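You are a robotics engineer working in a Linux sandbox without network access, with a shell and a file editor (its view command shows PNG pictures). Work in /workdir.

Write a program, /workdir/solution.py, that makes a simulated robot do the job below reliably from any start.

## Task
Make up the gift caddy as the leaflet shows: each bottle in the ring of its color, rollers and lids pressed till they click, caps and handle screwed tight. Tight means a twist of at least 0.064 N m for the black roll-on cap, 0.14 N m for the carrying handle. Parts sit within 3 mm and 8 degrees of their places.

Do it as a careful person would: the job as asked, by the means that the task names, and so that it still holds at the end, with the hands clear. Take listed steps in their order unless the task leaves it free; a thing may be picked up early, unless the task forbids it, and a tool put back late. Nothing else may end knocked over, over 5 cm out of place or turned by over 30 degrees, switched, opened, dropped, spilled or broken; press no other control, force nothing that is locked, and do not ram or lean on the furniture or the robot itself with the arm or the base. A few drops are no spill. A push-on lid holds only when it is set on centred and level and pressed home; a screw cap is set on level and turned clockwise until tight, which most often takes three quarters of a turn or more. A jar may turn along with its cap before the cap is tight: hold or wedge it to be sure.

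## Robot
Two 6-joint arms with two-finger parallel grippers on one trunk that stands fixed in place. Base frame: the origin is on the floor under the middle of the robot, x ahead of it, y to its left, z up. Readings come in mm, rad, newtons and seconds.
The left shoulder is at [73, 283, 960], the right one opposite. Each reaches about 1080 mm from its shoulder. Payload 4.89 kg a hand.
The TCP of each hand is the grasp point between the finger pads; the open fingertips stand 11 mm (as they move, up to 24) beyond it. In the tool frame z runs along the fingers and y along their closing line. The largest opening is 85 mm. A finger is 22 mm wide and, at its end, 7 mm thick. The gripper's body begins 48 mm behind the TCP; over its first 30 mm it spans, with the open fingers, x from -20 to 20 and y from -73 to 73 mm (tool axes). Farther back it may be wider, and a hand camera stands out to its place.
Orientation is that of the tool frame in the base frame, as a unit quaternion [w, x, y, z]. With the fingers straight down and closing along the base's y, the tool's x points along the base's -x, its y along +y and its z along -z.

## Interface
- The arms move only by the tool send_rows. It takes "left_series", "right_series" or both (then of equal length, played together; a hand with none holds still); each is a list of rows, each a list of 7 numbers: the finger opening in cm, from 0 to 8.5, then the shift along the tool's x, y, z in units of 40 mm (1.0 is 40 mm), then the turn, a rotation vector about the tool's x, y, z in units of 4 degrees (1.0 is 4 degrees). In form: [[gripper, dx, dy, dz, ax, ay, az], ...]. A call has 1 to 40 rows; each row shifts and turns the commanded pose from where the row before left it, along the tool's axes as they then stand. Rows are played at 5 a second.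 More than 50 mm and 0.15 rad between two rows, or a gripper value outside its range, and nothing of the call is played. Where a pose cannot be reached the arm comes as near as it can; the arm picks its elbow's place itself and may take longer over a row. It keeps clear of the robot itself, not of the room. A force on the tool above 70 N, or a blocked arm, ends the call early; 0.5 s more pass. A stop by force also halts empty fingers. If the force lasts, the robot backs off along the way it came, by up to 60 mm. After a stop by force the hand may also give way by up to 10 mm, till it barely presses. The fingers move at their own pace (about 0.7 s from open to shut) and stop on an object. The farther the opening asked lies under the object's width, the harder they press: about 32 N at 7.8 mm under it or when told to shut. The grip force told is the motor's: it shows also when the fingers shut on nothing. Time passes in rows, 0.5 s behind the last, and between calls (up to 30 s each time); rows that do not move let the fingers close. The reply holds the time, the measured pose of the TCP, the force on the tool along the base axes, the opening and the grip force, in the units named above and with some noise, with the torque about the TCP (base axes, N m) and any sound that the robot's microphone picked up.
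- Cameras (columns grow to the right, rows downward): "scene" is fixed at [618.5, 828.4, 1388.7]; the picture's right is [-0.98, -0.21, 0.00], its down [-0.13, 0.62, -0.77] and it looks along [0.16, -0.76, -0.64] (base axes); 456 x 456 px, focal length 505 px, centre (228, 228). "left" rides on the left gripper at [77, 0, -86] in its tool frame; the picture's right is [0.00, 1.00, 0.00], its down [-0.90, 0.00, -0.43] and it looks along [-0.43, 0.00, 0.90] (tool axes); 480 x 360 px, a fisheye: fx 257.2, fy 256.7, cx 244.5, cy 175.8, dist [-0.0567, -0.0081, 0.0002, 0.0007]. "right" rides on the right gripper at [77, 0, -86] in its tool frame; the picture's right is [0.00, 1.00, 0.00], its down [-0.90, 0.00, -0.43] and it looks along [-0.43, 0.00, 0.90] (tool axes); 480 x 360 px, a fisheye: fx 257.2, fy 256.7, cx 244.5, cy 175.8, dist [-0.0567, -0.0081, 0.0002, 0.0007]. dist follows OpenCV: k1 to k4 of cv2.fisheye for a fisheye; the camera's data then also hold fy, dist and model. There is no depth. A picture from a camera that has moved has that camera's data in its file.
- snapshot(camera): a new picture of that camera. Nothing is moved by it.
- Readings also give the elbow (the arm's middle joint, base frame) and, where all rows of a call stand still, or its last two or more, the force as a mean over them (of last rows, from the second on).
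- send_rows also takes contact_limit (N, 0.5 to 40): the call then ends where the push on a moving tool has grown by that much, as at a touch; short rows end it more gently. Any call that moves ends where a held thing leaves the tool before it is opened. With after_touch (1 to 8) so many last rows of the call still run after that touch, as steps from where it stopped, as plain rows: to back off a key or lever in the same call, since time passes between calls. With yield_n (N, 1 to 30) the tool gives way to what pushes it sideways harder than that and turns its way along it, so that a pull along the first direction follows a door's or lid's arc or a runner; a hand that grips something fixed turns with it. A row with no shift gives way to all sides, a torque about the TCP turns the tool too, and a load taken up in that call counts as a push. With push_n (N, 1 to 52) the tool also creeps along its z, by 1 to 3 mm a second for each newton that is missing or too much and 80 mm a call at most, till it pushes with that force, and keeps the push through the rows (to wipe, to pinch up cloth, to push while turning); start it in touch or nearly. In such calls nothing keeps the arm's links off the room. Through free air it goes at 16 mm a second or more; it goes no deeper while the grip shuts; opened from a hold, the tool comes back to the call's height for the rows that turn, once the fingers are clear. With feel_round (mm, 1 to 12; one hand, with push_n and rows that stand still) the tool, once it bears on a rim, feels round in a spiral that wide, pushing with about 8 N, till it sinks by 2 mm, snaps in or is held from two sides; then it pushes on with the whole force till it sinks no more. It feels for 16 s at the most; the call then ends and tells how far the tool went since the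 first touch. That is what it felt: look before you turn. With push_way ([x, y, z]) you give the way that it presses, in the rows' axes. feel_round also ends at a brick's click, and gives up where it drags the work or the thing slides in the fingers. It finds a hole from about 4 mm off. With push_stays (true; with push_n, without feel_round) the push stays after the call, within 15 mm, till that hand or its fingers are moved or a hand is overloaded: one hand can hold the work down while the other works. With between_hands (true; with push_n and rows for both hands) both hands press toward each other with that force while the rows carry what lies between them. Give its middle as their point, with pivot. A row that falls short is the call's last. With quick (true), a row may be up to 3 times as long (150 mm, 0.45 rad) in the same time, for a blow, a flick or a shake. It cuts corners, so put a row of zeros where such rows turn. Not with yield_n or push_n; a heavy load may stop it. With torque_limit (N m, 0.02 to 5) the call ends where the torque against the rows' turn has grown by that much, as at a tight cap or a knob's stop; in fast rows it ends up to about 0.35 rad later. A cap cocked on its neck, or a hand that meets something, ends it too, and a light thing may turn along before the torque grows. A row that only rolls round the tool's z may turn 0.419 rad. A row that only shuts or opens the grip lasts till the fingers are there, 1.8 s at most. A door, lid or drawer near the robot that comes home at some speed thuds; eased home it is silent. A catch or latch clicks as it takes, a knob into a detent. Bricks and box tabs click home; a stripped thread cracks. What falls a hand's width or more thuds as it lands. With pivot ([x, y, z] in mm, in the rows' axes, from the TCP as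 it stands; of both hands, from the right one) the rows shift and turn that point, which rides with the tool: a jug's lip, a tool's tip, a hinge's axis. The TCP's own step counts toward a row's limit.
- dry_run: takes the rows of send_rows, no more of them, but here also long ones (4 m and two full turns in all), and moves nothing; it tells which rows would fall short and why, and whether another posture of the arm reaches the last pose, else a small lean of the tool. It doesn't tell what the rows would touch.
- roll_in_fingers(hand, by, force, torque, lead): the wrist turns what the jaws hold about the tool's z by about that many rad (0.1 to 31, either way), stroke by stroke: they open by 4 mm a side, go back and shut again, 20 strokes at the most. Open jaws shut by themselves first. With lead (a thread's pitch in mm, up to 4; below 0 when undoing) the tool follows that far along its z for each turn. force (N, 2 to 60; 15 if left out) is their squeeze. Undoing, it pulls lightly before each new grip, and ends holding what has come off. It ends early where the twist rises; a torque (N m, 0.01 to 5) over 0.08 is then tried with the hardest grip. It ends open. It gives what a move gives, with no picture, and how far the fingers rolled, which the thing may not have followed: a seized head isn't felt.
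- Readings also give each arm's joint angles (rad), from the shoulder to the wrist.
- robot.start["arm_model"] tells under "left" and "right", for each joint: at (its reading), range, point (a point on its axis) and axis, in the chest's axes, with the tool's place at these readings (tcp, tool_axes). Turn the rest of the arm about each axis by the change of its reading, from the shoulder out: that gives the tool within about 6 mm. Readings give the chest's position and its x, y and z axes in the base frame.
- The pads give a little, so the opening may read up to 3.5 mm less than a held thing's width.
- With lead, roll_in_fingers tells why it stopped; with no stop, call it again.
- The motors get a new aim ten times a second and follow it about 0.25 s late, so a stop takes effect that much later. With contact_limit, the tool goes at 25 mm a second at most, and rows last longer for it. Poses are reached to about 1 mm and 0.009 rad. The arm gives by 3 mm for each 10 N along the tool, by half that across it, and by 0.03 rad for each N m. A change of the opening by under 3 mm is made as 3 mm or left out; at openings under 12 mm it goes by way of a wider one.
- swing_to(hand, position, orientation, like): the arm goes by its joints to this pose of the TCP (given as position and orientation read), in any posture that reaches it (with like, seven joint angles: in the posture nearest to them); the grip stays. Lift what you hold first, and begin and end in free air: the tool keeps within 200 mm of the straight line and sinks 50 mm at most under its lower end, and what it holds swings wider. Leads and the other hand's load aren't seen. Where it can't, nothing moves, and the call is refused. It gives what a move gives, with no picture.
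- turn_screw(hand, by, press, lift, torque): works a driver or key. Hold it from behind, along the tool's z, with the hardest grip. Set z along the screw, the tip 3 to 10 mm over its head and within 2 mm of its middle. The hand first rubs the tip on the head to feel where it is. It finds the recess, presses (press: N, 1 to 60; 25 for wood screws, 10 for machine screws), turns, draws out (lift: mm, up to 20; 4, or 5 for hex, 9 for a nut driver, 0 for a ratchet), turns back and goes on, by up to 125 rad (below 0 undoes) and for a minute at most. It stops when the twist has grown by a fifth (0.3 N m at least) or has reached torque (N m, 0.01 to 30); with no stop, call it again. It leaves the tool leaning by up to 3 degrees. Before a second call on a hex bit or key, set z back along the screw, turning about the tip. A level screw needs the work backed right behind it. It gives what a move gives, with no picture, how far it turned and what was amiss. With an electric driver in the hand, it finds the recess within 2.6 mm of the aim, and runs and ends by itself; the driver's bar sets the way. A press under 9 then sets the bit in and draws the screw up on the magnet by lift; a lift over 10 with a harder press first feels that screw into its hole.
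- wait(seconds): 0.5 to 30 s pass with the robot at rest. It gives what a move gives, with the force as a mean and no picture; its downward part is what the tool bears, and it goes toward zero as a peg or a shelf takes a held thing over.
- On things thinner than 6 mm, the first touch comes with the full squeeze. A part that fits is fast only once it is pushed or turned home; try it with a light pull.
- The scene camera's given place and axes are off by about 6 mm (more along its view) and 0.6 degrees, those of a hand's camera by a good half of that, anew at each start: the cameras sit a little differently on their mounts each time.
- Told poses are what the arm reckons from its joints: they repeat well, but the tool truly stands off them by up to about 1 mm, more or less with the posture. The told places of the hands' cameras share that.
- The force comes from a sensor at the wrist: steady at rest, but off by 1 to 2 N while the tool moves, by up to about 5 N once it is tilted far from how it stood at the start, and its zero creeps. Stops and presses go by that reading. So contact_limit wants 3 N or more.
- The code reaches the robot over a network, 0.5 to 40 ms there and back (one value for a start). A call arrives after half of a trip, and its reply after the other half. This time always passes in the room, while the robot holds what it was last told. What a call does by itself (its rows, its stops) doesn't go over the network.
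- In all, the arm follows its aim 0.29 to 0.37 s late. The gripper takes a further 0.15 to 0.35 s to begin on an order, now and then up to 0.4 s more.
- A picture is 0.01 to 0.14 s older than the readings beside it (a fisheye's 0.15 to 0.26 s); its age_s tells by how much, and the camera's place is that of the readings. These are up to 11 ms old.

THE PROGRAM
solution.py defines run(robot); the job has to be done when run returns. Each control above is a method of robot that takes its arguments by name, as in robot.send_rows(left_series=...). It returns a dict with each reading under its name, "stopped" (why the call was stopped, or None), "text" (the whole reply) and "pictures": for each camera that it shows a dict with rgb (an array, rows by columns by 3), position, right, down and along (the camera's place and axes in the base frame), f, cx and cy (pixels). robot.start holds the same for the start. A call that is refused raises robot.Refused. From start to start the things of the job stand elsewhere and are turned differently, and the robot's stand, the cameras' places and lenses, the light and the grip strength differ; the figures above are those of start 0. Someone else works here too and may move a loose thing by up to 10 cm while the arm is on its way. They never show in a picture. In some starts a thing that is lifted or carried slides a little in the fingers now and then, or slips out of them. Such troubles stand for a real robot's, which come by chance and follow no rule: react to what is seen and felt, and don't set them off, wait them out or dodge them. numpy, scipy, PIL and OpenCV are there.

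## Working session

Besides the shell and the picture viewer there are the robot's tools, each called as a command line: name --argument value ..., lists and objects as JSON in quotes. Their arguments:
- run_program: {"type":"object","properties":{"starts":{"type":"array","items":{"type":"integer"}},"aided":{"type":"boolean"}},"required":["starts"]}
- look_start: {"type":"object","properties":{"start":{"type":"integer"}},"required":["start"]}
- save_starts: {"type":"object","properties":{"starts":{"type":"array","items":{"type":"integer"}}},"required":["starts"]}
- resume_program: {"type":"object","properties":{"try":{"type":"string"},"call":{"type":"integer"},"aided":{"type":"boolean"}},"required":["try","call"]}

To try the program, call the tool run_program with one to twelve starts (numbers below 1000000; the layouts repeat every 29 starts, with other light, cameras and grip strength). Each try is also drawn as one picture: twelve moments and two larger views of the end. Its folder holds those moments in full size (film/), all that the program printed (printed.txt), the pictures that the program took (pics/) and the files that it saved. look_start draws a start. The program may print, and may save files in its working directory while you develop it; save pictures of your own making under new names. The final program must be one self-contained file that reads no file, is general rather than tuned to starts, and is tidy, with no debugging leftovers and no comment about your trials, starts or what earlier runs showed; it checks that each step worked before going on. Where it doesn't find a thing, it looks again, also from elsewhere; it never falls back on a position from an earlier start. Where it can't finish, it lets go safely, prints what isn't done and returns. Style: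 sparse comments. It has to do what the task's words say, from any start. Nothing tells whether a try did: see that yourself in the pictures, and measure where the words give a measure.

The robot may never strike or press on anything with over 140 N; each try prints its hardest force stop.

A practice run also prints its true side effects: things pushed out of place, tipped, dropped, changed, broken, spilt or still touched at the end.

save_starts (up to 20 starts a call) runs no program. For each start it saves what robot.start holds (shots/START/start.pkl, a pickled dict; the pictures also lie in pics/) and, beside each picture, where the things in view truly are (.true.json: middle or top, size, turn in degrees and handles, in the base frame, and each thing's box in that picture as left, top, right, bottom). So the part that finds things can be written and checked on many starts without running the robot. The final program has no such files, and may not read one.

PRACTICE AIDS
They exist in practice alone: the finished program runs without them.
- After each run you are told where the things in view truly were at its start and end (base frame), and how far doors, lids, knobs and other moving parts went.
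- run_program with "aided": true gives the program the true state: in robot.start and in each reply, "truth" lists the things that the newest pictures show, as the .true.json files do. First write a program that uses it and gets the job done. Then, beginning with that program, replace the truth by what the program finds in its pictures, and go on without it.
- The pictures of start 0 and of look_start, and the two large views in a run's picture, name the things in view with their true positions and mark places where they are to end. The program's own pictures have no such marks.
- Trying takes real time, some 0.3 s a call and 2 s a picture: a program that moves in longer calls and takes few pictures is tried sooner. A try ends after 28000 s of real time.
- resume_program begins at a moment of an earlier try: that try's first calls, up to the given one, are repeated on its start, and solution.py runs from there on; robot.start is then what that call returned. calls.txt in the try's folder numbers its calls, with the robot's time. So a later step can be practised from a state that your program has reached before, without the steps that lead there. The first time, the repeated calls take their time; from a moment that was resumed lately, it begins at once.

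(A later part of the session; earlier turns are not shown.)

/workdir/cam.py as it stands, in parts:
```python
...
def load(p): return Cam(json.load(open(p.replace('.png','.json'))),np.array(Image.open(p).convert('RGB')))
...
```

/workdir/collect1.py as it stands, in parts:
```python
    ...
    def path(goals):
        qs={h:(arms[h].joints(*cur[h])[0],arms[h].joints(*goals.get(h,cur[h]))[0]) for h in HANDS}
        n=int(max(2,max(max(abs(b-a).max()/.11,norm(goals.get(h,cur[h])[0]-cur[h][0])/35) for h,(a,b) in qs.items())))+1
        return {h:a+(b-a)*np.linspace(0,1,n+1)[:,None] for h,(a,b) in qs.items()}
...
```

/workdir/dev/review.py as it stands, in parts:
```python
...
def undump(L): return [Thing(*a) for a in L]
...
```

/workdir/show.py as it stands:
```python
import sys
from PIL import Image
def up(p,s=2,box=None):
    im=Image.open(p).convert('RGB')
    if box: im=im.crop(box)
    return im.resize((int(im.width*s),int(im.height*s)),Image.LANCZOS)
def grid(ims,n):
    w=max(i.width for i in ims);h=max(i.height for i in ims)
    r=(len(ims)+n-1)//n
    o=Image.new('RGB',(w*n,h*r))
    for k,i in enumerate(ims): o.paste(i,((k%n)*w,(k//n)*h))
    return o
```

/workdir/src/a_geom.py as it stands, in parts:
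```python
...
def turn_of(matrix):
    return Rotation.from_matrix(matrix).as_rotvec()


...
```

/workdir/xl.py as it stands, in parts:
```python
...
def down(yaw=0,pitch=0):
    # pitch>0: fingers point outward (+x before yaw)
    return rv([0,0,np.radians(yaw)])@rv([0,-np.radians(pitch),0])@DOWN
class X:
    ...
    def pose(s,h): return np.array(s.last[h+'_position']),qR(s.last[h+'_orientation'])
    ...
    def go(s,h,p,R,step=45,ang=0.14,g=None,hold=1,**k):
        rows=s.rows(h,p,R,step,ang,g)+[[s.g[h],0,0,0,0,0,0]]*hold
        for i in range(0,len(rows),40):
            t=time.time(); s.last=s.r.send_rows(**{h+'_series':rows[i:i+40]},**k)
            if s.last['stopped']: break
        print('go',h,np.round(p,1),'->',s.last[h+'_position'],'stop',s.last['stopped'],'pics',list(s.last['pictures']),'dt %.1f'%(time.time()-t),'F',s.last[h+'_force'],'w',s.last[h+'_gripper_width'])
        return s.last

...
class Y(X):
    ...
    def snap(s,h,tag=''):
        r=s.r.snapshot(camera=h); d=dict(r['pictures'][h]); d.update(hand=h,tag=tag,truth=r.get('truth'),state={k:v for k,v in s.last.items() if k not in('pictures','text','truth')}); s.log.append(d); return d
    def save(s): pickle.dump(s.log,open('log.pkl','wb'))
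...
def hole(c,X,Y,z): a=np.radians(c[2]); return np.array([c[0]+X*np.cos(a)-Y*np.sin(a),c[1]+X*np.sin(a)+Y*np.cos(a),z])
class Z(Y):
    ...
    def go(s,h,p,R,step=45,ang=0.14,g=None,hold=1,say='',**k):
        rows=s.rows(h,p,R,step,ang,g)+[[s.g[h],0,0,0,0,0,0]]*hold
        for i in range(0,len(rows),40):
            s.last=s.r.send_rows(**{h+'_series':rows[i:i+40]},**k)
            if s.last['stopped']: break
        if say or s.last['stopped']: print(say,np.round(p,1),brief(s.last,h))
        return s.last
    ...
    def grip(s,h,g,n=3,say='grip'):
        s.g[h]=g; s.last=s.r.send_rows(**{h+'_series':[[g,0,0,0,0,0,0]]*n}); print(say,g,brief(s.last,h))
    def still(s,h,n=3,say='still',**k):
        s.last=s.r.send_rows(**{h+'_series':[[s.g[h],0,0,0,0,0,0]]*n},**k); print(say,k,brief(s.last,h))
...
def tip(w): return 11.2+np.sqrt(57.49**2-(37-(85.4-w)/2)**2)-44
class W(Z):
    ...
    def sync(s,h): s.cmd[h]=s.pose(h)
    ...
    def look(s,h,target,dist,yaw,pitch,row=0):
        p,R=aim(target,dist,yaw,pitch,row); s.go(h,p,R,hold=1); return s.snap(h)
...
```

```bash
cd /workdir; cat xl.py; ls runs; ls runs/010_start1/pics | head -40; cat runs/011_start1/calls.txt | head -30
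```

```text
import numpy as np, time, pickle
from scipy.spatial.transform import Rotation as Ro
def qR(q): return Ro.from_quat([q[1],q[2],q[3],q[0]]).as_matrix()
def Rq(R):
    q=Ro.from_matrix(R).as_quat(); return [float(q[3]),float(q[0]),float(q[1]),float(q[2])]
def rv(v): return Ro.from_rotvec(v).as_matrix()
DOWN=np.diag([-1.,1,-1])
def down(yaw=0,pitch=0):
    # pitch>0: fingers point outward (+x before yaw)
    return rv([0,0,np.radians(yaw)])@rv([0,-np.radians(pitch),0])@DOWN
class X:
    def __init__(s,robot):
        s.r=robot; s.last=robot.start; s.g={'left':8.5,'right':8.5}
    def pose(s,h): return np.array(s.last[h+'_position']),qR(s.last[h+'_orientation'])
    def rows(s,h,p,R,step=45,ang=0.14,g=None,frm=None):
        p0,R0=frm or s.pose(h); p=np.array(p,float)
        w=Ro.from_matrix(R0.T@R).as_rotvec()
        n=max(1,int(np.ceil(max(np.linalg.norm(p-p0)/step,np.linalg.norm(w)/ang))))
        out=[];Rc=R0
        if g is not None: s.g[h]=g
        for i in range(n):
            out.append([s.g[h]]+list(Rc.T@(p-p0)/n/40)+list(np.degrees(w/n)/4)); Rc=Rc@rv(w/n)
        return [[float(v) for v in r] for r in out]
    def go(s,h,p,R,step=45,ang=0.14,g=None,hold=1,**k):
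        rows=s.rows(h,p,R,step,ang,g)+[[s.g[h],0,0,0,0,0,0]]*hold
        for i in range(0,len(rows),40):
            t=time.time(); s.last=s.r.send_rows(**{h+'_series':rows[i:i+40]},**k)
            if s.last['stopped']: break
        print('go',h,np.round(p,1),'->',s.last[h+'_position'],'stop',s.last['stopped'],'pics',list(s.last['pictures']),'dt %.1f'%(time.time()-t),'F',s.last[h+'_force'],'w',s.last[h+'_gripper_width'])
        return s.last

LO=np.array([-2.96706,-1.65806,0.03491,-1.15192,-2.96706,-3.05433]);HI=np.array([2.96706,1.95477,2.86234,4.76475,2.96706,3.05433])
def ik(h,p,R,flip=1):
    s=1 if h=='left' else -1
    z=R[:,2]; W=np.array(p,float)-242*z-np.array([60,420*s,960])
    r=np.hypot(W[0],W[1]); u=np.sqrt(max(r*r-134**2,1)); phi=np.arctan2(W[1],W[0])+s*np.arctan2(134,u)
    U=np.array([np.cos(phi),np.sin(phi),0]);V=np.array([-np.sin(phi),np.cos(phi),0])
    d=flip*np.cross(z,V); d/=np.linalg.norm(d)
    th=np.arctan2(-d[2],d@U)
    a=u-100*np.cos(th); b=W[2]+100*np.sin(th); L=np.hypot(a,b)
    c=(L*L-425**2-392**2)/(2*425*392)
    q4=np.arccos(np.clip(c,-1,1)); q2=np.arctan2(a,b)-np.arctan2(392*np.sin(q4),425+392*np.cos(q4))
    q5=(q2+q4-th+1.3)%(2*np.pi)-1.3
    n=np.cross(V,d)
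    q6=np.arctan2(z@n,-s*(z@V))
    x=R[:,0]; q7=-s*np.arctan2(np.cross(-d,x)@z,-d@x)
    return np.array([-s*phi,q2,q4,q5,q6,q7]),816.9-L
CAM=np.array([77,0,-86.]); 
def aim(target,dist,yaw,pitch,row=-10):
    R=down(yaw,pitch); a=np.radians(25.6+row)
    return np.array(target,float)-R@(CAM+dist*np.array([-np.sin(a),0,np.cos(a)])),R
class Y(X):
    def __init__(s,robot): super().__init__(robot); s.log=[]
    def snap(s,h,tag=''):
        r=s.r.snapshot(camera=h); d=dict(r['pictures'][h]); d.update(hand=h,tag=tag,truth=r.get('truth'),state={k:v for k,v in s.last.items() if k not in('pictures','text','truth')}); s.log.append(d); return d
    def save(s): pickle.dump(s.log,open('log.pkl','wb'))
    def view(s,h,target,dist,yaw,pitch,row=-10,tag=''):
        p,R=aim(target,dist,yaw,pitch,row); q,m=ik(h,p,R)
        if m<3 or abs(q[5])>3: print('unreach',p,m,q); return
        s.go(h,p,R,hold=2); return s.snap(h,tag)
def brief(r,h):
    extra={k:v for k,v in r.items() if k not in('pictures','text','truth','stopped','t','chest position','chest axes') and not any(k.startswith(p) for p in('left_','right_','left joints','right joints'))}
    return f"p{r.get(h+'_position')} F{r.get(h+'_mean force',r.get(h+'_force'))} T{r.get(h+'_torque')} w{r.get(h+'_gripper_width')} g{r.get(h+'_grasp_force')} stop={r['stopped']} {extra}"
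def hole(c,X,Y,z): a=np.radians(c[2]); return np.array([c[0]+X*np.cos(a)-Y*np.sin(a),c[1]+X*np.sin(a)+Y*np.cos(a),z])
class Z(Y):
    def __init__(s,robot):
        super().__init__(robot)
        for h in('left','right'):
            w=robot.start[h+'_gripper_width']; s.g[h]=min(8.5,w/10) if robot.start[h+'_grasp_force']<5 else max(0,w/10-.8)
    def go(s,h,p,R,step=45,ang=0.14,g=None,hold=1,say='',**k):
        rows=s.rows(h,p,R,step,ang,g)+[[s.g[h],0,0,0,0,0,0]]*hold
        for i in range(0,len(rows),40):
            s.last=s.r.send_rows(**{h+'_series':rows[i:i+40]},**k)
            if s.last['stopped']: break
        if say or s.last['stopped']: print(say,np.round(p,1),brief(s.last,h))
        return s.last
    def fine(s,h,p,R,**k):
        s.go(h,p,R,**k)
        for i in range(3):
            p0,R0=s.pose(h); e=np.linalg.norm(p0-p),np.linalg.norm(Ro.from_matrix(R0.T@R).as_rotvec())
            print('  err %.2f %.4f'%e,end='')
            if e[0]<.25 and e[1]<.003: break
            s.go(h,p,R)
        print()
    def grip(s,h,g,n=3,say='grip'):
        s.g[h]=g; s.last=s.r.send_rows(**{h+'_series':[[g,0,0,0,0,0,0]]*n}); print(say,g,brief(s.last,h))
    def still(s,h,n=3,say='still',**k):
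        s.last=s.r.send_rows(**{h+'_series':[[s.g[h],0,0,0,0,0,0]]*n},**k); print(say,k,brief(s.last,h))
    def call(s,name,h,**k):
        s.last=getattr(s.r,name)(hand=h,**k); print(name,k,brief(s.last,h))
def frame(z,y):
    z=np.array(z,float);z/=np.linalg.norm(z);y=np.array(y,float);y-=z*(y@z);y/=np.linalg.norm(y);return np.c_[np.cross(y,z),y,z]
def tip(w): return 11.2+np.sqrt(57.49**2-(37-(85.4-w)/2)**2)-44
class W(Z):
    def __init__(s,robot):
        super().__init__(robot); s.cmd={h:s.pose(h) for h in('left','right')}
    def sync(s,h): s.cmd[h]=s.pose(h)
    def go(s,h,p,R,step=45,ang=0.14,g=None,hold=0,say='',**k):
        q,m=ik(h,p,R)
        if m<0 or (q>HI).any() or (q<LO).any(): print('!! unreachable',p,np.round(q,2),m)
        rows=s.rows(h,p,R,step,ang,g,frm=s.cmd[h])+[[s.g[h],0,0,0,0,0,0]]*hold
        for i in range(0,len(rows),40):
            s.last=s.r.send_rows(**{h+'_series':rows[i:i+40]},**k)
            if s.last['stopped']: break
        s.cmd[h]=(np.array(p,float),R)
        if s.last['stopped'] or 'push_n' in k: s.sync(h)
        if say or s.last['stopped']: print(say,np.round(p,1),brief(s.last,h))
        return s.last
    def swing(s,h,p,R):
        q,m=ik(h,p,R); s.last=s.r.swing_to(hand=h,position=[float(v) for v in p],orientation=Rq(R),like=[float(v) for v in np.insert(q,2,0)]); s.cmd[h]=(np.array(p,float),R)
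        print('swing',np.round(p),np.round(q,2),round(m),s.last[h+'_joint angles'],brief(s.last,h))
    def look(s,h,target,dist,yaw,pitch,row=0):
        p,R=aim(target,dist,yaw,pitch,row); s.go(h,p,R,hold=1); return s.snap(h)
_b=brief
def brief(r,h):
    extra={k:v for k,v in r.items() if k not in('pictures','text','truth','stopped','t','chest position','chest axes') and not any(k.startswith(p) for p in('left_','right_','left joints','right joints','stopped'))}
    return f"p{r.get(h+'_position')} F{r.get(h+'_mean force',r.get(h+'_force'))} T{r.get(h+'_torque')} w{r.get(h+'_gripper_width')} g{r.get(h+'_grasp_force')} {(r['stopped'] or '')[:110]} {extra or ''}"
def fk(h,q):
    s=1 if h=='left' else -1; phi=-s*q[0]; U=np.array([np.cos(phi),np.sin(phi),0]);V=np.array([-np.sin(phi),np.cos(phi),0]);Zv=np.array([0,0,1.])
    th=q[1]+q[2]-q[3]; d=np.cos(th)*U-np.sin(th)*Zv; n=np.cross(V,d)
    Wc=np.array([60,420*s,960])+425*(np.sin(q[1])*U+np.cos(q[1])*Zv)+392*(np.sin(q[1]+q[2])*U+np.cos(q[1]+q[2])*Zv)+100*d-134*s*V
    z=np.sin(q[4])*n-s*np.cos(q[4])*V; x=rv(-s*q[5]*z)@(-d)
    return Wc+242*z,np.c_[x,np.cross(z,x),z]
def jgo(s,h,p,R,say=''):
    q0=ik(h,*s.cmd[h])[0];q1=ik(h,p,R)[0]; n=int(np.ceil(max(abs(q1-q0).max()/.08,np.linalg.norm(p-s.cmd[h][0])/30))); rows=[];cur=s.cmd[h]
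    for i in range(1,n+1):
        nx=fk(h,q0+(q1-q0)*i/n); rows+=s.rows(h,*nx,frm=cur); cur=nx
    for i in range(0,len(rows),40): s.last=s.r.send_rows(**{h+'_series':rows[i:i+40]})
    s.cmd[h]=cur; print('jgo',np.round(p,1),np.round(q1,2),s.last[h+'_joint angles'],brief(s.last,h))
W.jgo=jgo
002_start1
004_start1
005_start1
006_start1
007_start1
008_start1
009_start1
010_start1
011_start1
012_start1
013_start1
014_start1
015_start58
015_start59
015_start60
015_start61
016_start62
016_start63
016_start64
016_start65
016_start66
016_start67
016_start68
016_start69
016_start70
016_start71
016_start72
016_start73
017_start74
017_start75
017_start76
017_start77
017_start78
017_start79
017_start80
017_start81
017_start82
017_start83
017_start84
017_start85
035_left.json
035_left.png
039_left.json
039_left.png
042_left.json
042_left.png
044_left.json
044_left.png
048_left.json
048_left.png
050_right.json
050_right.png
053_left.json
053_left.png
054_right.json
054_right.png
057_right.json
057_right.png
070_right.json
070_right.png
076_left.json
076_left.png
079_left.json
079_left.png
080_right.json
080_right.png
083_right.json
083_right.png
1 2.3 s send_rows
2 3.5 s send_rows
3 4.6 s send_rows
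4 5.7 s send_rows
5 6.7 s send_rows
6 7.8 s send_rows
7 8.8 s send_rows
8 9.9 s send_rows
9 10.9 s send_rows
10 13.3 s send_rows
11 14.5 s send_rows
12 14.5 s snapshot
13 16.8 s send_rows
14 18.0 s send_rows
15 19.1 s send_rows
16 20.2 s send_rows
17 21.2 s send_rows
18 21.2 s snapshot
19 23.1 s send_rows
20 24.3 s send_rows
21 24.3 s snapshot
22 26.0 s send_rows
23 30.3 s send_rows
24 31.5 s send_rows
25 33.8 s send_rows
26 35.5 s send_rows
27 37.3 s send_rows
28 37.3 s snapshot
29 39.8 s send_rows
30 41.9 s send_rows
```

```bash
cd /workdir/dev; export OPENBLAS_NUM_THREADS=1; python - <<'E'
from review import *
for s in(67,85):
    F=pickle.load(open(f'fits/{s}.pkl','rb')); T=undump(F['things']); print(s,F['table'])
    for t in T: print('  ',t.kind,t.colour,np.round(t.p,1),np.round(t.axis,2),round(np.degrees(turn_of(t.R)[2]),1) if t.kind not in PARTS else '')
E
```

```text
67 (np.float64(593.0), np.float64(-643.0))
   caddy None [745.5  -7.4 740. ] [ 0. -0.  1.] 164.3
   bottle board None [807.1 275.2 738.9] [ 0. -0.  1.] 0.1
   pot board None [ 807.4 -275.9  738.9] [-0. -0.  1.] -0.0
   leaflet None [983.7  59.8 740. ] [-0. -0.  1.] -3.3
   bottle lavender [964. 326. 740.] [-0. -0.  1.] 
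   bottle green [819.9 298.1 750. ] [ 0. -0.  1.] 
   bottle rose [926. 214. 750.] [-0. -0.  1.] 
   bottle citrus [885.9 302.9 750. ] [-0. -0.  1.] 
   pot None [ 957.9 -263.   740. ] [ 0. -0.  1.] 
   pot None [ 812.9 -275.1  750. ] [-0. -0.  1.] 
   pot None [ 800.9 -429.1  740. ] [-0. -0.  1.] 
   dipper None [ 893.  -225.1  750. ] [-0. -0.  1.] 
   roller None [766.6 344.  758. ] [ 0.03 -1.    0.  ] 
   cap None [899.9 422.  740. ] [-0. -0.  1.] 
   roller None [837.5 430.7 748. ] [-0.24 -0.97  0.  ] 
   cap None [715.9 387.  750. ] [-0. -0.  1.] 
   roller None [850.  339.2 758. ] [-0.18  0.98 -0.  ] 
   cap None [809.9 429.  740. ] [ 0. -0.  1.] 
   roller None [755.8 151.9 748. ] [-0.17 -0.99 -0.  ] 
   lid None [ 732.2 -350.5  750. ] [-0. -0.  1.] 
   lid None [ 653.8 -284.3  740. ] [ 0. -0.  1.] 
   lid None [ 732.1 -200.6  750. ] [-0.  0.  1.] 
   handle None [ 892.7 -325.6  760. ] [ 0. -0.  1.] 
   cap None [815.2 142.9 740. ] [-0. -0.  1.] 
85 (np.float64(593.0), np.float64(-643.0))
   caddy None [788.9  27.2 740. ] [0. 0. 1.] -178.7
   bottle board None [808.2 275.1 739.3] [0. 0. 1.] 0.0
   pot board None [ 808.4 -275.1  740.5] [ 0. -0.  1.] -0.1
   leaflet None [999.4 -59.7 740. ] [-0. -0.  1.] -6.1
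   bottle lavender [938.  234.2 753.4] [ 1.   -0.   -0.01] 
   bottle green [846. 372. 750.] [-0. -0.  1.] 
   bottle rose [945. 302. 740.] [-0.  0.  1.] 
   bottle citrus [898.9 331.  750. ] [0. 0. 1.] 
   pot None [ 813.1 -200.   750. ] [0. 0. 1.] 
   pot None [ 685.6 -303.8  748.3] [-0.44 -0.    0.9 ] 
   pot None [ 821.1 -419.   740. ] [ 0. -0.  1.] 
   dipper None [ 893. -225.  750.] [ 0. -0.  1.] 
   roller None [799.2 282.2 758. ] [-0.57 -0.82 -0.  ] 
   cap None [752. 415. 740.] [-0. -0.  1.] 
   roller None [692.1 290.3 758. ] [ 0.71  0.7  -0.  ] 
   cap None [846.1 318.  750. ] [-0.  0.  1.] 
   roller None [794.3 389.1 757.8] [-0.03 -1.    0.02] 
   cap None [856.1 255.  750. ] [ 0. -0.  1.] 
   roller None [812.8 148.3 748. ] [-0.98 -0.2  -0.  ] 
   lid None [ 733.  -200.3  750. ] [-0.  0.  1.] 
   lid None [ 649.2 -216.7  740. ] [ 0. -0.  1.] 
   lid None [ 719.2 -376.   750. ] [-0.  0.  1.] 
   handle None [ 893.4 -325.2  760. ] [-0.  0.  1.] 
   cap None [833.4 191.  750. ] [-0.  0.  1.] 
```

```bash
cd /workdir; cat > solution.py <<'E'
import sys; sys.path.insert(0,'/workdir')
from xl import *
C=(745.5,-7.4,164.3)
def run(robot):
    x=W(robot); h='right'; D=down(0)
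    x.go('left',[620,400,1050],D)
    def pick(p,zt,w,op,R=D):
        x.go(h,[p[0],p[1],930],R,g=op/10); x.go(h,[p[0],p[1],zt+tip(w)],R,step=25,hold=1,say='down'); x.grip(h,(w-8)/10,2); x.go(h,[p[0],p[1],930],R,say='up')
    for k,(pot,X,off) in enumerate((((812.9,-275.1,750),0,0),((800.9,-429.1,740),72,1.5))):
        pick(pot,pot[2]+20,44,70)
        p=hole(C,X,-46,765+20+tip(44)+4)+[off,0,0]; x.go(h,[p[0],p[1],930],D); x.go(h,p,D,hold=2,say='hover'); x.snap(h)
        x.go(h,p-[0,0,28],D,step=2,contact_limit=5,say='insert'); x.still(h); print('foot',x.pose(h)[0][2]-tip(44)-20)
        x.grip(h,6,2); x.go(h,[p[0],p[1],930],D)
    x.look(h,hole(C,30,-46,775),200,0,20)
    pick((732.1,-200.6),752,48,70)
    p=hole(C,0,-46,795+2+tip(48)); x.go(h,[p[0],p[1],930],D); x.go(h,p,D,hold=2,say='hover'); x.snap(h)
    x.go(h,p-[0,0,28],D,step=1,contact_limit=4,say='set'); x.still(h); print('lid foot',x.pose(h)[0][2]-tip(48)-2)
    x.grip(h,6.4,2); x.go(h,[p[0],p[1],900],D,g=6.4); x.look(h,hole(C,0,-46,785),150,0,30)
    x.go(h,[p[0],p[1],900],D,g=0); x.go(h,[p[0],p[1],810+tip(0)],D); x.go(h,[p[0],p[1],780+tip(0)],D,step=1,contact_limit=4,say='touch'); x.still(h); print('top',x.pose(h)[0][2]-tip(0))
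    for f in(10,20,30,40,50): x.still(h,10,push_n=f)
    x.sync(h); x.go(h,x.pose(h)[0]+[0,0,10],D); x.go(h,[p[0],p[1],780+tip(0)],D,step=1,contact_limit=4,say='touch'); x.still(h); print('top',x.pose(h)[0][2]-tip(0))
    x.go(h,[p[0],p[1],900],D); x.look(h,hole(C,0,-46,785),150,0,30)
    x.save()
E
```

```text
(no output)
```

run_program --starts '[9]'

```text
start 9: the program ran to its end; ended at 90 s after 53 calls; force stops 0; side effects: none; picture: runs/018_start9/film.png
truly, at the start (base frame, mm): caddy block middle [746.0, -7.0, 752.0], turned 164.0 degrees; lavender roll-on bottle middle [964.0, 326.0, 777.0], turned -160.0 degrees; tea tree roll-on bottle middle [820.0, 298.0, 787.0], turned -79.0 degrees; rose roll-on bottle middle [926.0, 214.0, 787.0], turned 27.0 degrees; citrus roll-on bottle middle [886.0, 303.0, 787.0], turned -90.0 degrees; honey balm pot middle [958.0, -263.0, 757.0], turned 136.0 degrees; honey balm pot middle [813.0, -275.0, 767.0], turned -90.0 degrees; honey balm pot middle [801.0, -429.0, 757.0], turned 143.0 degrees; small honey dipper middle [893.0, -225.0, 794.0], turned -90.0 degrees; ball roller middle [767.0, 333.0, 758.0], turned 86.0 degrees; black roll-on cap middle [900.0, 422.0, 755.0], turned 147.0 degrees; ball roller middle [835.0, 420.0, 748.0], turned 165.0 degrees; black roll-on cap middle [716.0, 387.0, 765.0], turned 69.0 degrees; ball roller middle [848.0, 350.0, 758.0], turned -77.0 degrees; black roll-on cap middle [810.0, 429.0, 755.0], turned -165.0 degrees; ball roller middle [754.0, 141.0, 748.0], turned 77.0 degrees
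truly, at the end (base frame, mm): caddy block middle [746.0, -7.0, 752.0], turned 164.0 degrees; lavender roll-on bottle middle [964.0, 326.0, 777.0], turned -160.0 degrees; tea tree roll-on bottle middle [820.0, 298.0, 787.0], turned -79.0 degrees; rose roll-on bottle middle [926.0, 214.0, 787.0], turned 27.0 degrees; citrus roll-on bottle middle [886.0, 303.0, 787.0], turned -90.0 degrees; honey balm pot middle [958.0, -263.0, 757.0], turned 136.0 degrees; honey balm pot middle [759.0, 38.0, 766.0], turned -90.0 degrees; honey balm pot middle [689.0, 58.0, 766.0], turned 139.0 degrees; small honey dipper middle [893.0, -225.0, 794.0], turned -90.0 degrees; ball roller middle [767.0, 333.0, 758.0], turned 86.0 degrees; black roll-on cap middle [900.0, 422.0, 755.0], turned 147.0 degrees; ball roller middle [835.0, 420.0, 748.0], turned 165.0 degrees; black roll-on cap middle [716.0, 387.0, 765.0], turned 69.0 degrees; ball roller middle [848.0, 350.0, 758.0], turned -77.0 degrees; black roll-on cap middle [810.0, 429.0, 755.0], turned -165.0 degrees; ball roller middle [754.0, 141.0, 748.0], turned 77.0 degrees
.6] T[0.03, -0.09, 0.0] w43.5 g41.8  
hover [690.1  56.4 811.3] p[690.1, 56.3, 811.2] F[0.42, 0.0, -0.83] T[-0.02, 0.02, 0.01] w43.5 g41.8  
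insert [690.1  56.4 783.3] p[689.9, 56.9, 806.2] F[-0.7, 0.2, 0.6] T[-0.04, -0.05, 0.01] w43.5 g41.6 stopped in row 6 (right hand): the force on the tool changed by as much as was asked; the commanded pose now l 
still {} p[690.3, 56.0, 806.7] F[-1.31, 0.16, 0.9] T[0.0, -0.02, 0.01] w43.5 g41.9  
foot 764.3691547316749
grip 6 p[690.0, 55.9, 805.8] F[-0.62, 0.14, 0.7] T[-0.06, 0.0, 0.01] w60.5 g0.1  
down [ 732.1 -200.6  773.7] p[732.6, -201.3, 773.8] F[-0.4, -0.1, 0.2] T[0.0, -0.06, 0.02] w70.5 g0.0  
grip 4.0 p[732.6, -201.3, 773.8] F[-0.24, -0.01, 0.28] T[-0.01, -0.06, 0.02] w49.5 g35.1  
up [ 732.1 -200.6  930. ] p[732.1, -201.6, 930.2] F[0.0, -0.1, -0.4] T[0.0, 0.0, 0.0] w49.5 g35.3  
hover [757.9  36.9 818.7] p[758.0, 36.4, 819.1] F[0.33, 0.39, -0.45] T[-0.08, 0.02, 0.02] w49.5 g35.6  
set [757.9  36.9 790.7] p[758.8, 36.8, 800.3] F[-0.3, 0.0, 1.2] T[-0.02, 0.0, 0.01] w49.5 g35.4 stopped in row 23 (right hand): the force on the tool changed by as much as was asked; the commanded pose now  
still {} p[758.9, 36.9, 800.3] F[-0.14, -0.1, 0.53] T[0.02, -0.02, 0.0] w49.5 g35.6  
lid foot 776.6003660562751
grip 6.4 p[758.8, 36.9, 800.3] F[-0.11, -0.07, 0.17] T[0.0, -0.03, 0.0] w64.5 g0.1  {'heard': 'snap'}
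touch [757.9  36.9 804.4] p[757.5, 36.8, 812.1] F[-0.4, -0.1, 1.1] T[0.0, -0.04, 0.01] w0.0 g32.5 stopped in row 26 (right hand): the force on the tool changed by as much as was asked; the commanded pose now  
still {} p[757.5, 36.8, 812.1] F[-0.19, -0.01, 0.75] T[0.0, -0.05, 0.01] w0.0 g32.5  
top 787.6932687527071
still {'push_n': 10} p[757.8, 37.1, 811.8] F[-2.22, -1.03, 9.33] T[-0.01, 0.04, 0.01] w0.0 g33.1  
still {'push_n': 20} p[757.8, 37.2, 811.6] F[-3.74, -0.61, 18.75] T[-0.01, 0.06, 0.0] w0.0 g33.1  
still {'push_n': 30} p[758.0, 37.4, 811.7] F[-5.52, -1.16, 28.98] T[-0.03, 0.17, -0.01] w0.0 g33.5  
still {'push_n': 40} p[758.1, 37.7, 811.5] F[-7.86, -2.27, 39.1] T[-0.04, 0.28, 0.0] w0.0 g32.8  
still {'push_n': 50} p[758.3, 37.8, 811.4] F[-10.51, -4.02, 48.87] T[-0.09, 0.33, -0.01] w0.0 g32.4  
touch [757.9  36.9 804.4] p[758.7, 38.0, 812.1] F[-0.1, -0.4, 3.4] T[0.0, 0.01, 0.02] w0.0 g32.1 stopped in row 4 (right hand): the force on the tool changed by as much as was asked; the commanded pose now l 
still {} p[757.9, 37.9, 812.3] F[0.79, -0.97, 3.6] T[-0.02, -0.02, 0.01] w0.0 g32.9  
top 787.8932687527071
```

```bash
cd /workdir; head -14 runs/018_start9/printed.txt | cut -c1-220; cat dev/t2.log; python - <<'E'
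from show import *
import glob
fs=sorted(glob.glob('runs/018_start9/pics/*_right.png'))[1:]
grid([up(f,1) for f in fs],3).save('v/a.png'); print(fs)
E
```

```text
down [ 812.9 -275.1  792.3] p[812.9, -275.0, 792.7] F[0.0, 0.3, 0.3] T[-0.04, 0.01, 0.01] w70.0 g0.0  
grip 3.6 p[812.9, -274.9, 792.9] F[-0.16, 0.15, 0.45] T[-0.04, -0.03, 0.0] w44.0 g42.1  
up [ 812.9 -275.1  930. ] p[812.4, -274.9, 930.5] F[-0.3, 0.5, -1.3] T[-0.09, -0.04, 0.0] w44.0 g42.1  
hover [757.9  36.9 811.3] p[757.4, 37.4, 811.3] F[0.19, 0.64, -0.94] T[-0.07, -0.03, 0.01] w44.0 g41.3  
insert [757.9  36.9 783.3] p[757.6, 37.4, 792.0] F[-0.1, 0.4, 0.7] T[-0.06, -0.03, 0.01] w44.0 g41.5 stopped in row 13 (right hand): the force on the tool changed by as much as was asked; the commanded pose now  
still {} p[757.6, 37.4, 792.0] F[-0.15, 0.24, 0.26] T[-0.02, 0.0, 0.01] w44.0 g42.2  
foot 749.6691547316749
grip 6 p[757.6, 37.4, 792.0] F[-0.13, 0.25, 0.27] T[-0.04, -0.01, 0.01] w60.5 g0.1  
down [ 800.9 -429.1  782.3] p[800.4, -429.8, 781.8] F[-0.3, 0.1, 0.3] T[-0.02, -0.04, 0.02] w70.5 g0.1  
grip 3.6 p[800.4, -429.8, 782.0] F[-0.28, 0.19, 0.47] T[-0.01, -0.04, 0.01] w43.5 g42.2  
up [ 800.9 -429.1  930. ] p[800.4, -429.7, 930.1] F[-0.7, -0.2, -0.6] T[0.03, -0.09, 0.0] w43.5 g41.8  
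hover [690.1  56.4 811.3] p[690.1, 56.3, 811.2] F[0.42, 0.0, -0.83] T[-0.02, 0.02, 0.01] w43.5 g41.8  
insert [690.1  56.4 783.3] p[689.9, 56.9, 806.2] F[-0.7, 0.2, 0.6] T[-0.04, -0.05, 0.01] w43.5 g41.6 stopped in row 6 (right hand): the force on the tool changed by as much as was asked; the commanded pose now l 
still {} p[690.3, 56.0, 806.7] F[-1.31, 0.16, 0.9] T[0.0, -0.02, 0.01] w43.5 g41.9  
722 pictures
1 0.00 176 308 187 30 48 78 427 61 16 135 43 339 79 59 38 89 159 152 80
3445 0.10 127 167 116 92 71 351 183 101 19 171 49 215 71 54 53 134 74 151 142
['runs/018_start9/pics/010_right.png', 'runs/018_start9/pics/024_right.png', 'runs/018_start9/pics/032_right.png', 'runs/018_start9/pics/040_right.png', 'runs/018_start9/pics/048_right.png', 'runs/018_start9/pics/067_right.png']
```

View /workdir/v/a.png

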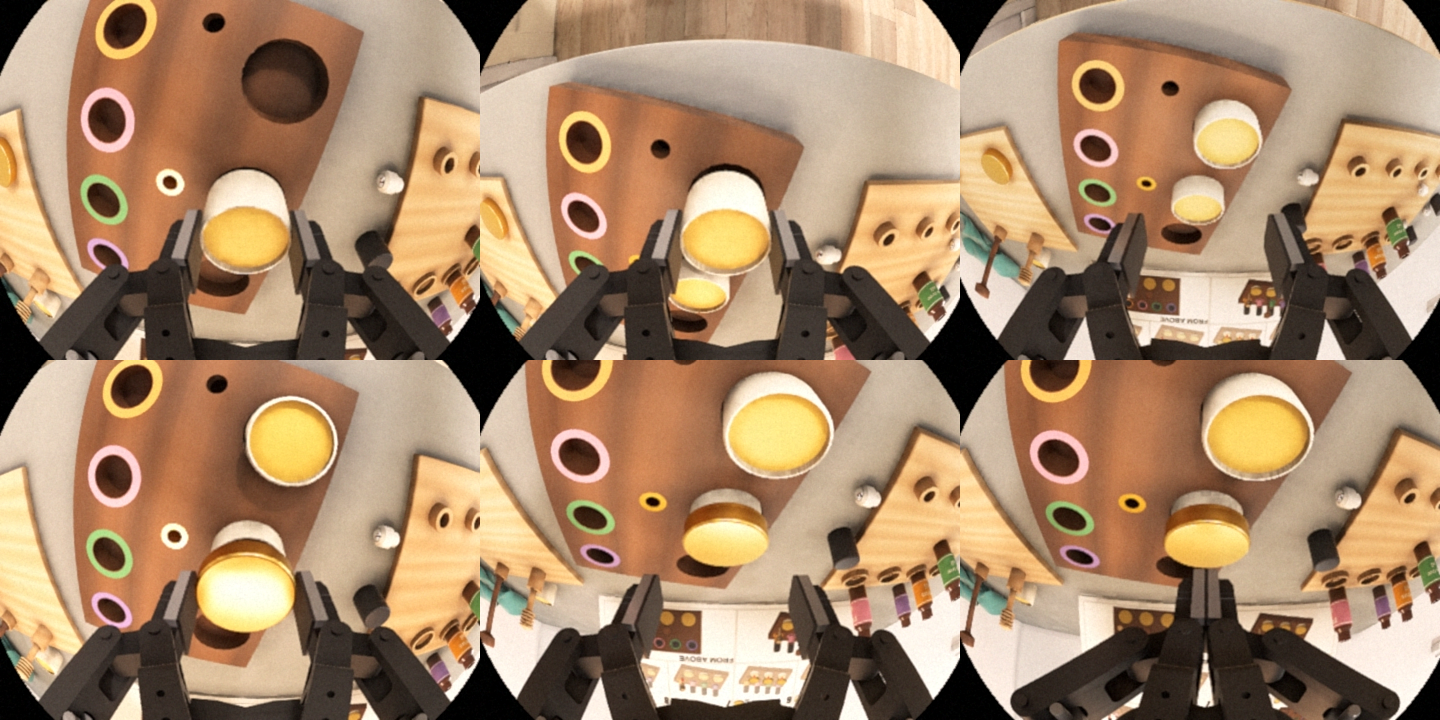

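```bash
cd /workdir; tail -3 runs/018_start9/calls.txt; cat > solution.py <<'E'
import sys; sys.path.insert(0,'/workdir')
from xl import *
C=(745.5,-7.4,164.3)
def run(robot):
    x=W(robot); h='right'; D=down(0)
    def pick(p,zt,w,op,R=D,top=930):
        x.go(h,[p[0],p[1],top],R,g=op/10); x.go(h,[p[0],p[1],zt+tip(w)],R,step=25,hold=1); x.grip(h,(w-8)/10,2); x.go(h,[p[0],p[1],top],R)
    def press(p):
        x.go(h,[p[0],p[1],900],D,g=0); x.go(h,[p[0],p[1],802+tip(0)],D); x.go(h,[p[0],p[1],780+tip(0)],D,step=.5,contact_limit=3,say='touch'); x.still(h); print('top',x.pose(h)[0][2]-tip(0))
        for f in(5,10,20,30,45): x.still(h,10,push_n=f)
        x.sync(h); x.go(h,[p[0],p[1],900],D)
    x.go(h,[760,-100,930],D,g=7)
    pick((653.8,-284.3),742,49.5,70)
    p=hole(C,72,-46,795+2+tip(49.5))+[.5,1,0]; x.go(h,[p[0],p[1],930],D); x.go(h,p,D,hold=2); x.snap(h)
    x.go(h,p-[0,0,14],D,step=1,contact_limit=4,say='set',hold=2); x.still(h); print('lid foot',x.pose(h)[0][2]-tip(49.5)-2)
    x.grip(h,6.4,3); x.go(h,[p[0],p[1],900],D,g=6.4,say='away'); x.look(h,hole(C,72,-46,785),150,0,30)
    press(p)
    pick((957.9,-263),760,44,66,R=down(-20,10)@np.eye(3)) if 0 else None
    R=down(0,0); x.go(h,[900,-263,930],R,g=6.6); pick((957.9,-263),760,44,66)
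    p=hole(C,-72,-46,765+20+tip(44)+4)+[1.5,-1.5,0]; x.go(h,[p[0],p[1],930],D); x.go(h,p,D,hold=2,say='hover')
    x.go(h,p-[0,0,28],D,step=2,contact_limit=5,say='insert'); x.still(h,5,push_n=10,feel_round=4); print(x.last['text'][-700:]); print('foot',x.pose(h)[0][2]-tip(44)-20)
    x.sync(h); x.grip(h,6,2); x.go(h,[p[0],p[1],930],D)
    pick((732.2,-350.5),752,49.5,70)
    p=hole(C,-72,-46,795+2+tip(49.5))+[2.5,0,0]; x.go(h,[p[0],p[1],930],D); x.go(h,p,D,hold=2); x.snap(h)
    x.go(h,p-[0,0,28],D,step=1,contact_limit=4,say='set'); x.still(h); print('lid foot',x.pose(h)[0][2]-tip(49.5)-2)
    x.still(h,5,push_n=10,feel_round=4); print(x.last['text'][-700:]); print('lid foot',x.pose(h)[0][2]-tip(49.5)-2); x.sync(h)
    x.grip(h,6.4,3); x.go(h,[p[0],p[1],900],D,g=6.4,say='away'); x.look(h,hole(C,-72,-46,785),150,0,30)
    press(p)
    x.go(h,[800,-100,960],D,g=5)
    pick((893,-225.1),750+66,22,50,top=960)
    p=hole(C,92,-3,769+66+tip(22)); x.go(h,[p[0],p[1],960],D); x.go(h,p,D,hold=2); x.snap(h)
    x.go(h,p-[0,0,32],D,step=1.5,contact_limit=4,say='set'); x.still(h); print('dipper foot',x.pose(h)[0][2]-tip(22)-66)
    x.grip(h,4,2); x.go(h,[p[0],p[1],1000],D)
    pick((892.7,-325.6),760+116,30,60,top=1000)
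    p=hole(C,0,0,769+116+tip(30)); x.go(h,[p[0],p[1],1000],D); R=down(150); x.go(h,[p[0],p[1],1000],R); x.go(h,p,R,hold=2); x.snap(h)
    x.go(h,p-[0,0,20],R,step=.7,contact_limit=4,say='set'); x.still(h); print('handle foot',x.pose(h)[0][2]-tip(30)-116)
    x.save()
E
```

```text
51 88.7 s send_rows
52 90.3 s send_rows
53 90.3 s snapshot
```

resume_program --try "runs/018_start9" --call 53

```text
start 9: the program ran to its end; ended at 258 s after 81 calls; force stops 1, the hardest at 124 N; side effects: caddy handle is still touched; picture: runs/019_start9/film.png
truly, at the start (base frame, mm): caddy block middle [746.0, -7.0, 752.0], turned 164.0 degrees; lavender roll-on bottle middle [964.0, 326.0, 777.0], turned -160.0 degrees; tea tree roll-on bottle middle [820.0, 298.0, 787.0], turned -79.0 degrees; rose roll-on bottle middle [926.0, 214.0, 787.0], turned 27.0 degrees; citrus roll-on bottle middle [886.0, 303.0, 787.0], turned -90.0 degrees; honey balm pot middle [958.0, -263.0, 757.0], turned 136.0 degrees; honey balm pot middle [813.0, -275.0, 767.0], turned -90.0 degrees; honey balm pot middle [801.0, -429.0, 757.0], turned 143.0 degrees; small honey dipper middle [893.0, -225.0, 794.0], turned -90.0 degrees; ball roller middle [767.0, 333.0, 758.0], turned 86.0 degrees; black roll-on cap middle [900.0, 422.0, 755.0], turned 147.0 degrees; ball roller middle [835.0, 420.0, 748.0], turned 165.0 degrees; black roll-on cap middle [716.0, 387.0, 765.0], turned 69.0 degrees; ball roller middle [848.0, 350.0, 758.0], turned -77.0 degrees; black roll-on cap middle [810.0, 429.0, 755.0], turned -165.0 degrees; ball roller middle [754.0, 141.0, 748.0], turned 77.0 degrees
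truly, at the end (base frame, mm): caddy block middle [748.0, -8.0, 752.0], turned 164.0 degrees; lavender roll-on bottle middle [964.0, 326.0, 777.0], turned -160.0 degrees; tea tree roll-on bottle middle [820.0, 298.0, 787.0], turned -79.0 degrees; rose roll-on bottle middle [926.0, 214.0, 787.0], turned 27.0 degrees; citrus roll-on bottle middle [886.0, 303.0, 787.0], turned -90.0 degrees; honey balm pot middle [831.0, 17.0, 766.0], turned 137.0 degrees; honey balm pot middle [761.0, 37.0, 766.0], turned -90.0 degrees; honey balm pot middle [693.0, 57.0, 766.0], turned 139.0 degrees; small honey dipper middle [689.0, -11.0, 774.0], turned 57.0 degrees; ball roller middle [767.0, 333.0, 758.0], turned 86.0 degrees; black roll-on cap middle [900.0, 422.0, 755.0], turned 147.0 degrees; ball roller middle [835.0, 420.0, 748.0], turned 165.0 degrees; black roll-on cap middle [716.0, 387.0, 765.0], turned 69.0 degrees; ball roller middle [848.0, 350.0, 758.0], turned -77.0 degrees; black roll-on cap middle [810.0, 429.0, 755.0], turned -165.0 degrees; ball roller middle [754.0, 141.0, 748.0], turned 77.0 degrees
nk and bears again, or is held from two sides; the commanded pose is now the measured one
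lid foot 780.6579720143135
grip 6.4 p[838.7, 16.7, 804.1] F[-0.18, 0.19, 0.3] T[-0.01, -0.02, 0.0] w64.5 g0.0  
away [829.8  17.4 900. ] p[829.5, 16.8, 899.5] F[-0.4, 0.0, -0.7] T[0.0, -0.05, -0.02] w64.5 g0.0  
touch [829.8  17.4 804.4] p[829.5, 16.7, 826.5] F[-0.2, -0.6, 1.3] T[0.08, 0.0, 0.02] w0.0 g33.0 stopped in row 5 (right hand): the force on the tool changed by as much as was asked; the commanded pose now l 
still {} p[829.5, 16.8, 826.5] F[-0.26, -0.41, 0.88] T[0.07, -0.02, 0.02] w0.0 g32.6  
top 802.0932687527071
still {'push_n': 5} p[829.3, 17.2, 826.1] F[-0.84, -0.52, 4.28] T[0.03, 0.04, 0.02] w0.0 g32.7  
still {'push_n': 10} p[829.1, 17.7, 825.0] F[-3.58, -0.54, 8.99] T[0.1, 0.16, 0.01] w0.0 g32.3  
still {'push_n': 20} p[829.1, 17.5, 824.6] F[-4.22, -0.48, 18.48] T[0.07, 0.3, 0.01] w0.0 g33.4  
still {'push_n': 30} p[828.5, 18.2, 823.3] F[-7.72, -1.62, 28.71] T[0.04, 0.5, 0.0] w0.0 g32.8  
still {'push_n': 45} p[829.4, 17.6, 811.1] F[-10.21, -1.75, 34.96] T[0.07, -0.09, 0.01] w0.0 g32.7 stopped in row 5 (right hand): the force on the tool passed its limit at 124 N (the readings are from after th {'heard': 'snap', 'stops so far': '1, the hardest at 124 N'}
grip 1.4 p[892.7, -225.5, 839.0] F[-0.48, 0.04, 0.15] T[0.02, -0.06, 0.01] w22.0 g41.9  {'stops so far': '1, the hardest at 124 N'}
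set [657.7  20.4 827.4] p[658.3, 20.7, 853.8] F[-0.5, -0.4, 1.0] T[0.06, -0.06, 0.01] w22.0 g41.6 stopped in row 6 (right hand): the force on the tool changed by as much as was asked; the commanded pose now l {'stops so far': '1, the hardest at 124 N'}
still {} p[658.2, 20.7, 853.8] F[-0.35, -0.47, 0.53] T[0.06, -0.03, 0.01] w22.0 g42.1  {'stops so far': '1, the hardest at 124 N'}
dipper foot 763.3548246574438
grip 4 p[658.2, 20.7, 853.8] F[-0.32, -0.44, 0.51] T[0.06, -0.03, 0.01] w40.5 g0.0  {'stops so far': '1, the hardest at 124 N'}
grip 2.2 p[891.2, -327.1, 900.0] F[-0.53, -0.18, 0.27] T[0.04, -0.08, 0.01] w31.2 g42.3  {'stops so far': '1, the hardest at 124 N'}
set [745.5  -7.4 888.9] p[745.5, -7.7, 907.0] F[-0.5, -0.3, 0.8] T[0.04, -0.05, 0.03] w31.2 g42.1 stopped in row 8 (right hand): the force on the tool changed by as much as was asked; the commanded pose now l {'stops so far': '1, the hardest at 124 N'}
still {} p[745.6, -7.7, 907.0] F[-0.32, -0.33, 0.31] T[0.02, -0.02, 0.03] w31.2 g42.3  {'stops so far': '1, the hardest at 124 N'}
handle foot 767.067204369959
```

```bash
cd /workdir; head -42 runs/019_start9/printed.txt | cut -c1-420; python - <<'E'
from show import *
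import glob
fs=sorted(glob.glob('runs/019_start9/pics/*_right.png'))[-6:]
grid([up(f,1) for f in fs],3).save('v/a.png'); print(fs)
E
```

```text
grip 4.15 p[654.1, -284.9, 764.0] F[-0.12, -0.23, 0.21] T[0.01, -0.04, 0.02] w49.5 g41.8  
set [689.1  57.4 804.4] p[688.9, 57.3, 804.2] F[0.0, -0.19, 0.02] T[0.03, 0.0, 0.02] w49.5 g41.6  
still {} p[688.9, 57.3, 804.2] F[-0.01, -0.26, 0.01] T[0.02, 0.0, 0.02] w49.5 g41.9  
lid foot 780.7579720143135
grip 6.4 p[688.9, 57.3, 804.3] F[-0.01, -0.25, 0.08] T[0.03, 0.03, 0.03] w64.5 g0.0  
away [689.1  57.4 900. ] p[688.7, 57.2, 900.0] F[-0.1, -0.1, -0.1] T[0.01, -0.01, 0.01] w64.5 g0.1  
touch [689.1  57.4 804.4] p[688.3, 57.3, 812.3] F[-0.1, 0.1, 0.9] T[-0.02, -0.02, 0.02] w0.0 g33.2 stopped in row 34 (right hand): the force on the tool changed by as much as was asked; the commanded pose now  
still {} p[688.3, 57.3, 812.3] F[-0.13, -0.14, 0.68] T[0.0, -0.01, 0.02] w0.0 g33.0  
top 787.8932687527071
still {'push_n': 5} p[689.2, 57.5, 812.0] F[-0.65, -0.54, 4.78] T[-0.01, 0.01, 0.03] w0.0 g33.1  
still {'push_n': 10} p[689.3, 57.5, 811.8] F[-0.91, -0.94, 9.19] T[0.02, 0.02, 0.02] w0.0 g32.7  
still {'push_n': 20} p[689.4, 57.1, 810.6] F[-3.37, -2.78, 18.46] T[-0.07, 0.16, 0.03] w0.0 g33.0  {'heard': 'snap'}
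still {'push_n': 30} p[689.7, 57.0, 810.4] F[-4.51, -3.72, 28.56] T[-0.01, 0.21, 0.03] w0.0 g33.3  
still {'push_n': 45} p[690.4, 57.1, 810.3] F[-7.76, -6.35, 43.43] T[-0.14, 0.35, 0.03] w0.0 g33.3  
!! unreachable [957.9, -263, 930] [0.03 1.31 0.   1.31 1.57 0.03] -12.278837580253253
grip 3.6 p[951.3, -263.5, 762.4] F[-1.07, -0.41, 8.06] T[0.17, -0.06, 0.03] w43.2 g41.5  
!! unreachable [957.9, -263, 930] [0.03 1.31 0.   1.31 1.57 0.03] -12.278837580253253
hover [828.8  15.9 811.3] p[823.0, 15.0, 788.1] F[-0.06, -0.4, 3.66] T[-0.1, 0.03, 0.02] w43.2 g41.3  
insert [828.8  15.9 783.3] p[823.2, 15.0, 788.1] F[0.2, -0.2, 1.7] T[0.0, 0.04, 0.01] w43.2 g40.7 stopped in row 3 (right hand): the force on the tool changed by as much as was asked; the commanded pose now l 
still {'push_n': 10, 'feel_round': 4} p[819.0, 22.3, 787.5] F[0.0, 0.09, 7.27] T[0.16, -0.09, 0.04] w43.2 g40.7  {'the right tool went since the first touch': [-4.0, 7.4, -0.5]}
.2
left_grasp_force: 0.0
left_joint angles: [-0.206, 0.145, 0.0, 1.655, 1.799, 1.571, -0.206]
left_elbow: [122.1, 426.0, 1381.0]
right_position: [819.0, 22.3, 787.5]
right_orientation: [0.001, -0.001, 1.0, 0.002]
right_force: [-2.1, 0.8, 7.2]
right_mean force: [0.0, 0.09, 7.27]
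right_torque: [0.16, -0.09, 0.04]
right_gripper_width: 43.2
right_grasp_force: 40.7
right_joint angles: [0.374, 1.157, 0.0, 0.675, 1.836, 1.567, 0.372]
right_elbow: [420.1, -271.9, 1131.0]
right joints allow a turn about the tool's z of: [2.618, -3.316]
the right tool went since the first touch: [-4.0, 7.4, -0.5]
chest position: [-0.3, -0.0, 959.9]
chest axes: [[1.0, 0.0, 0.0002], [0.0, 1.0, 0.0], [-0.0002, 0.0, 1.0]]
foot 745.1691547316749
grip 6 p[819.0, 22.2, 787.5] F[-0.25, -0.69, 0.35] T[0.05, -0.04, -0.01] w60.0 g0.2  
grip 4.15 p[732.9, -352.0, 771.3] F[-0.49, 0.4, 2.04] T[0.04, 0.01, 0.0] w49.5 g41.5  
set [829.8  17.4 790.4] p[830.8, 16.2, 810.0] F[-0.5, -0.1, 0.7] T[0.02, -0.06, 0.0] w49.5 g41.8 stopped in row 8 (right hand): the force on the tool changed by as much as was asked; the commanded pose now l 
still {} p[830.8, 16.2, 810.0] F[-0.23, -0.2, 0.28] T[0.03, -0.06, 0.01] w49.5 g41.7  
['runs/019_start9/pics/078_right.png', 'runs/019_start9/pics/086_right.png', 'runs/019_start9/pics/120_right.png', 'runs/019_start9/pics/129_right.png', 'runs/019_start9/pics/149_right.png', 'runs/019_start9/pics/163_right.png']
```

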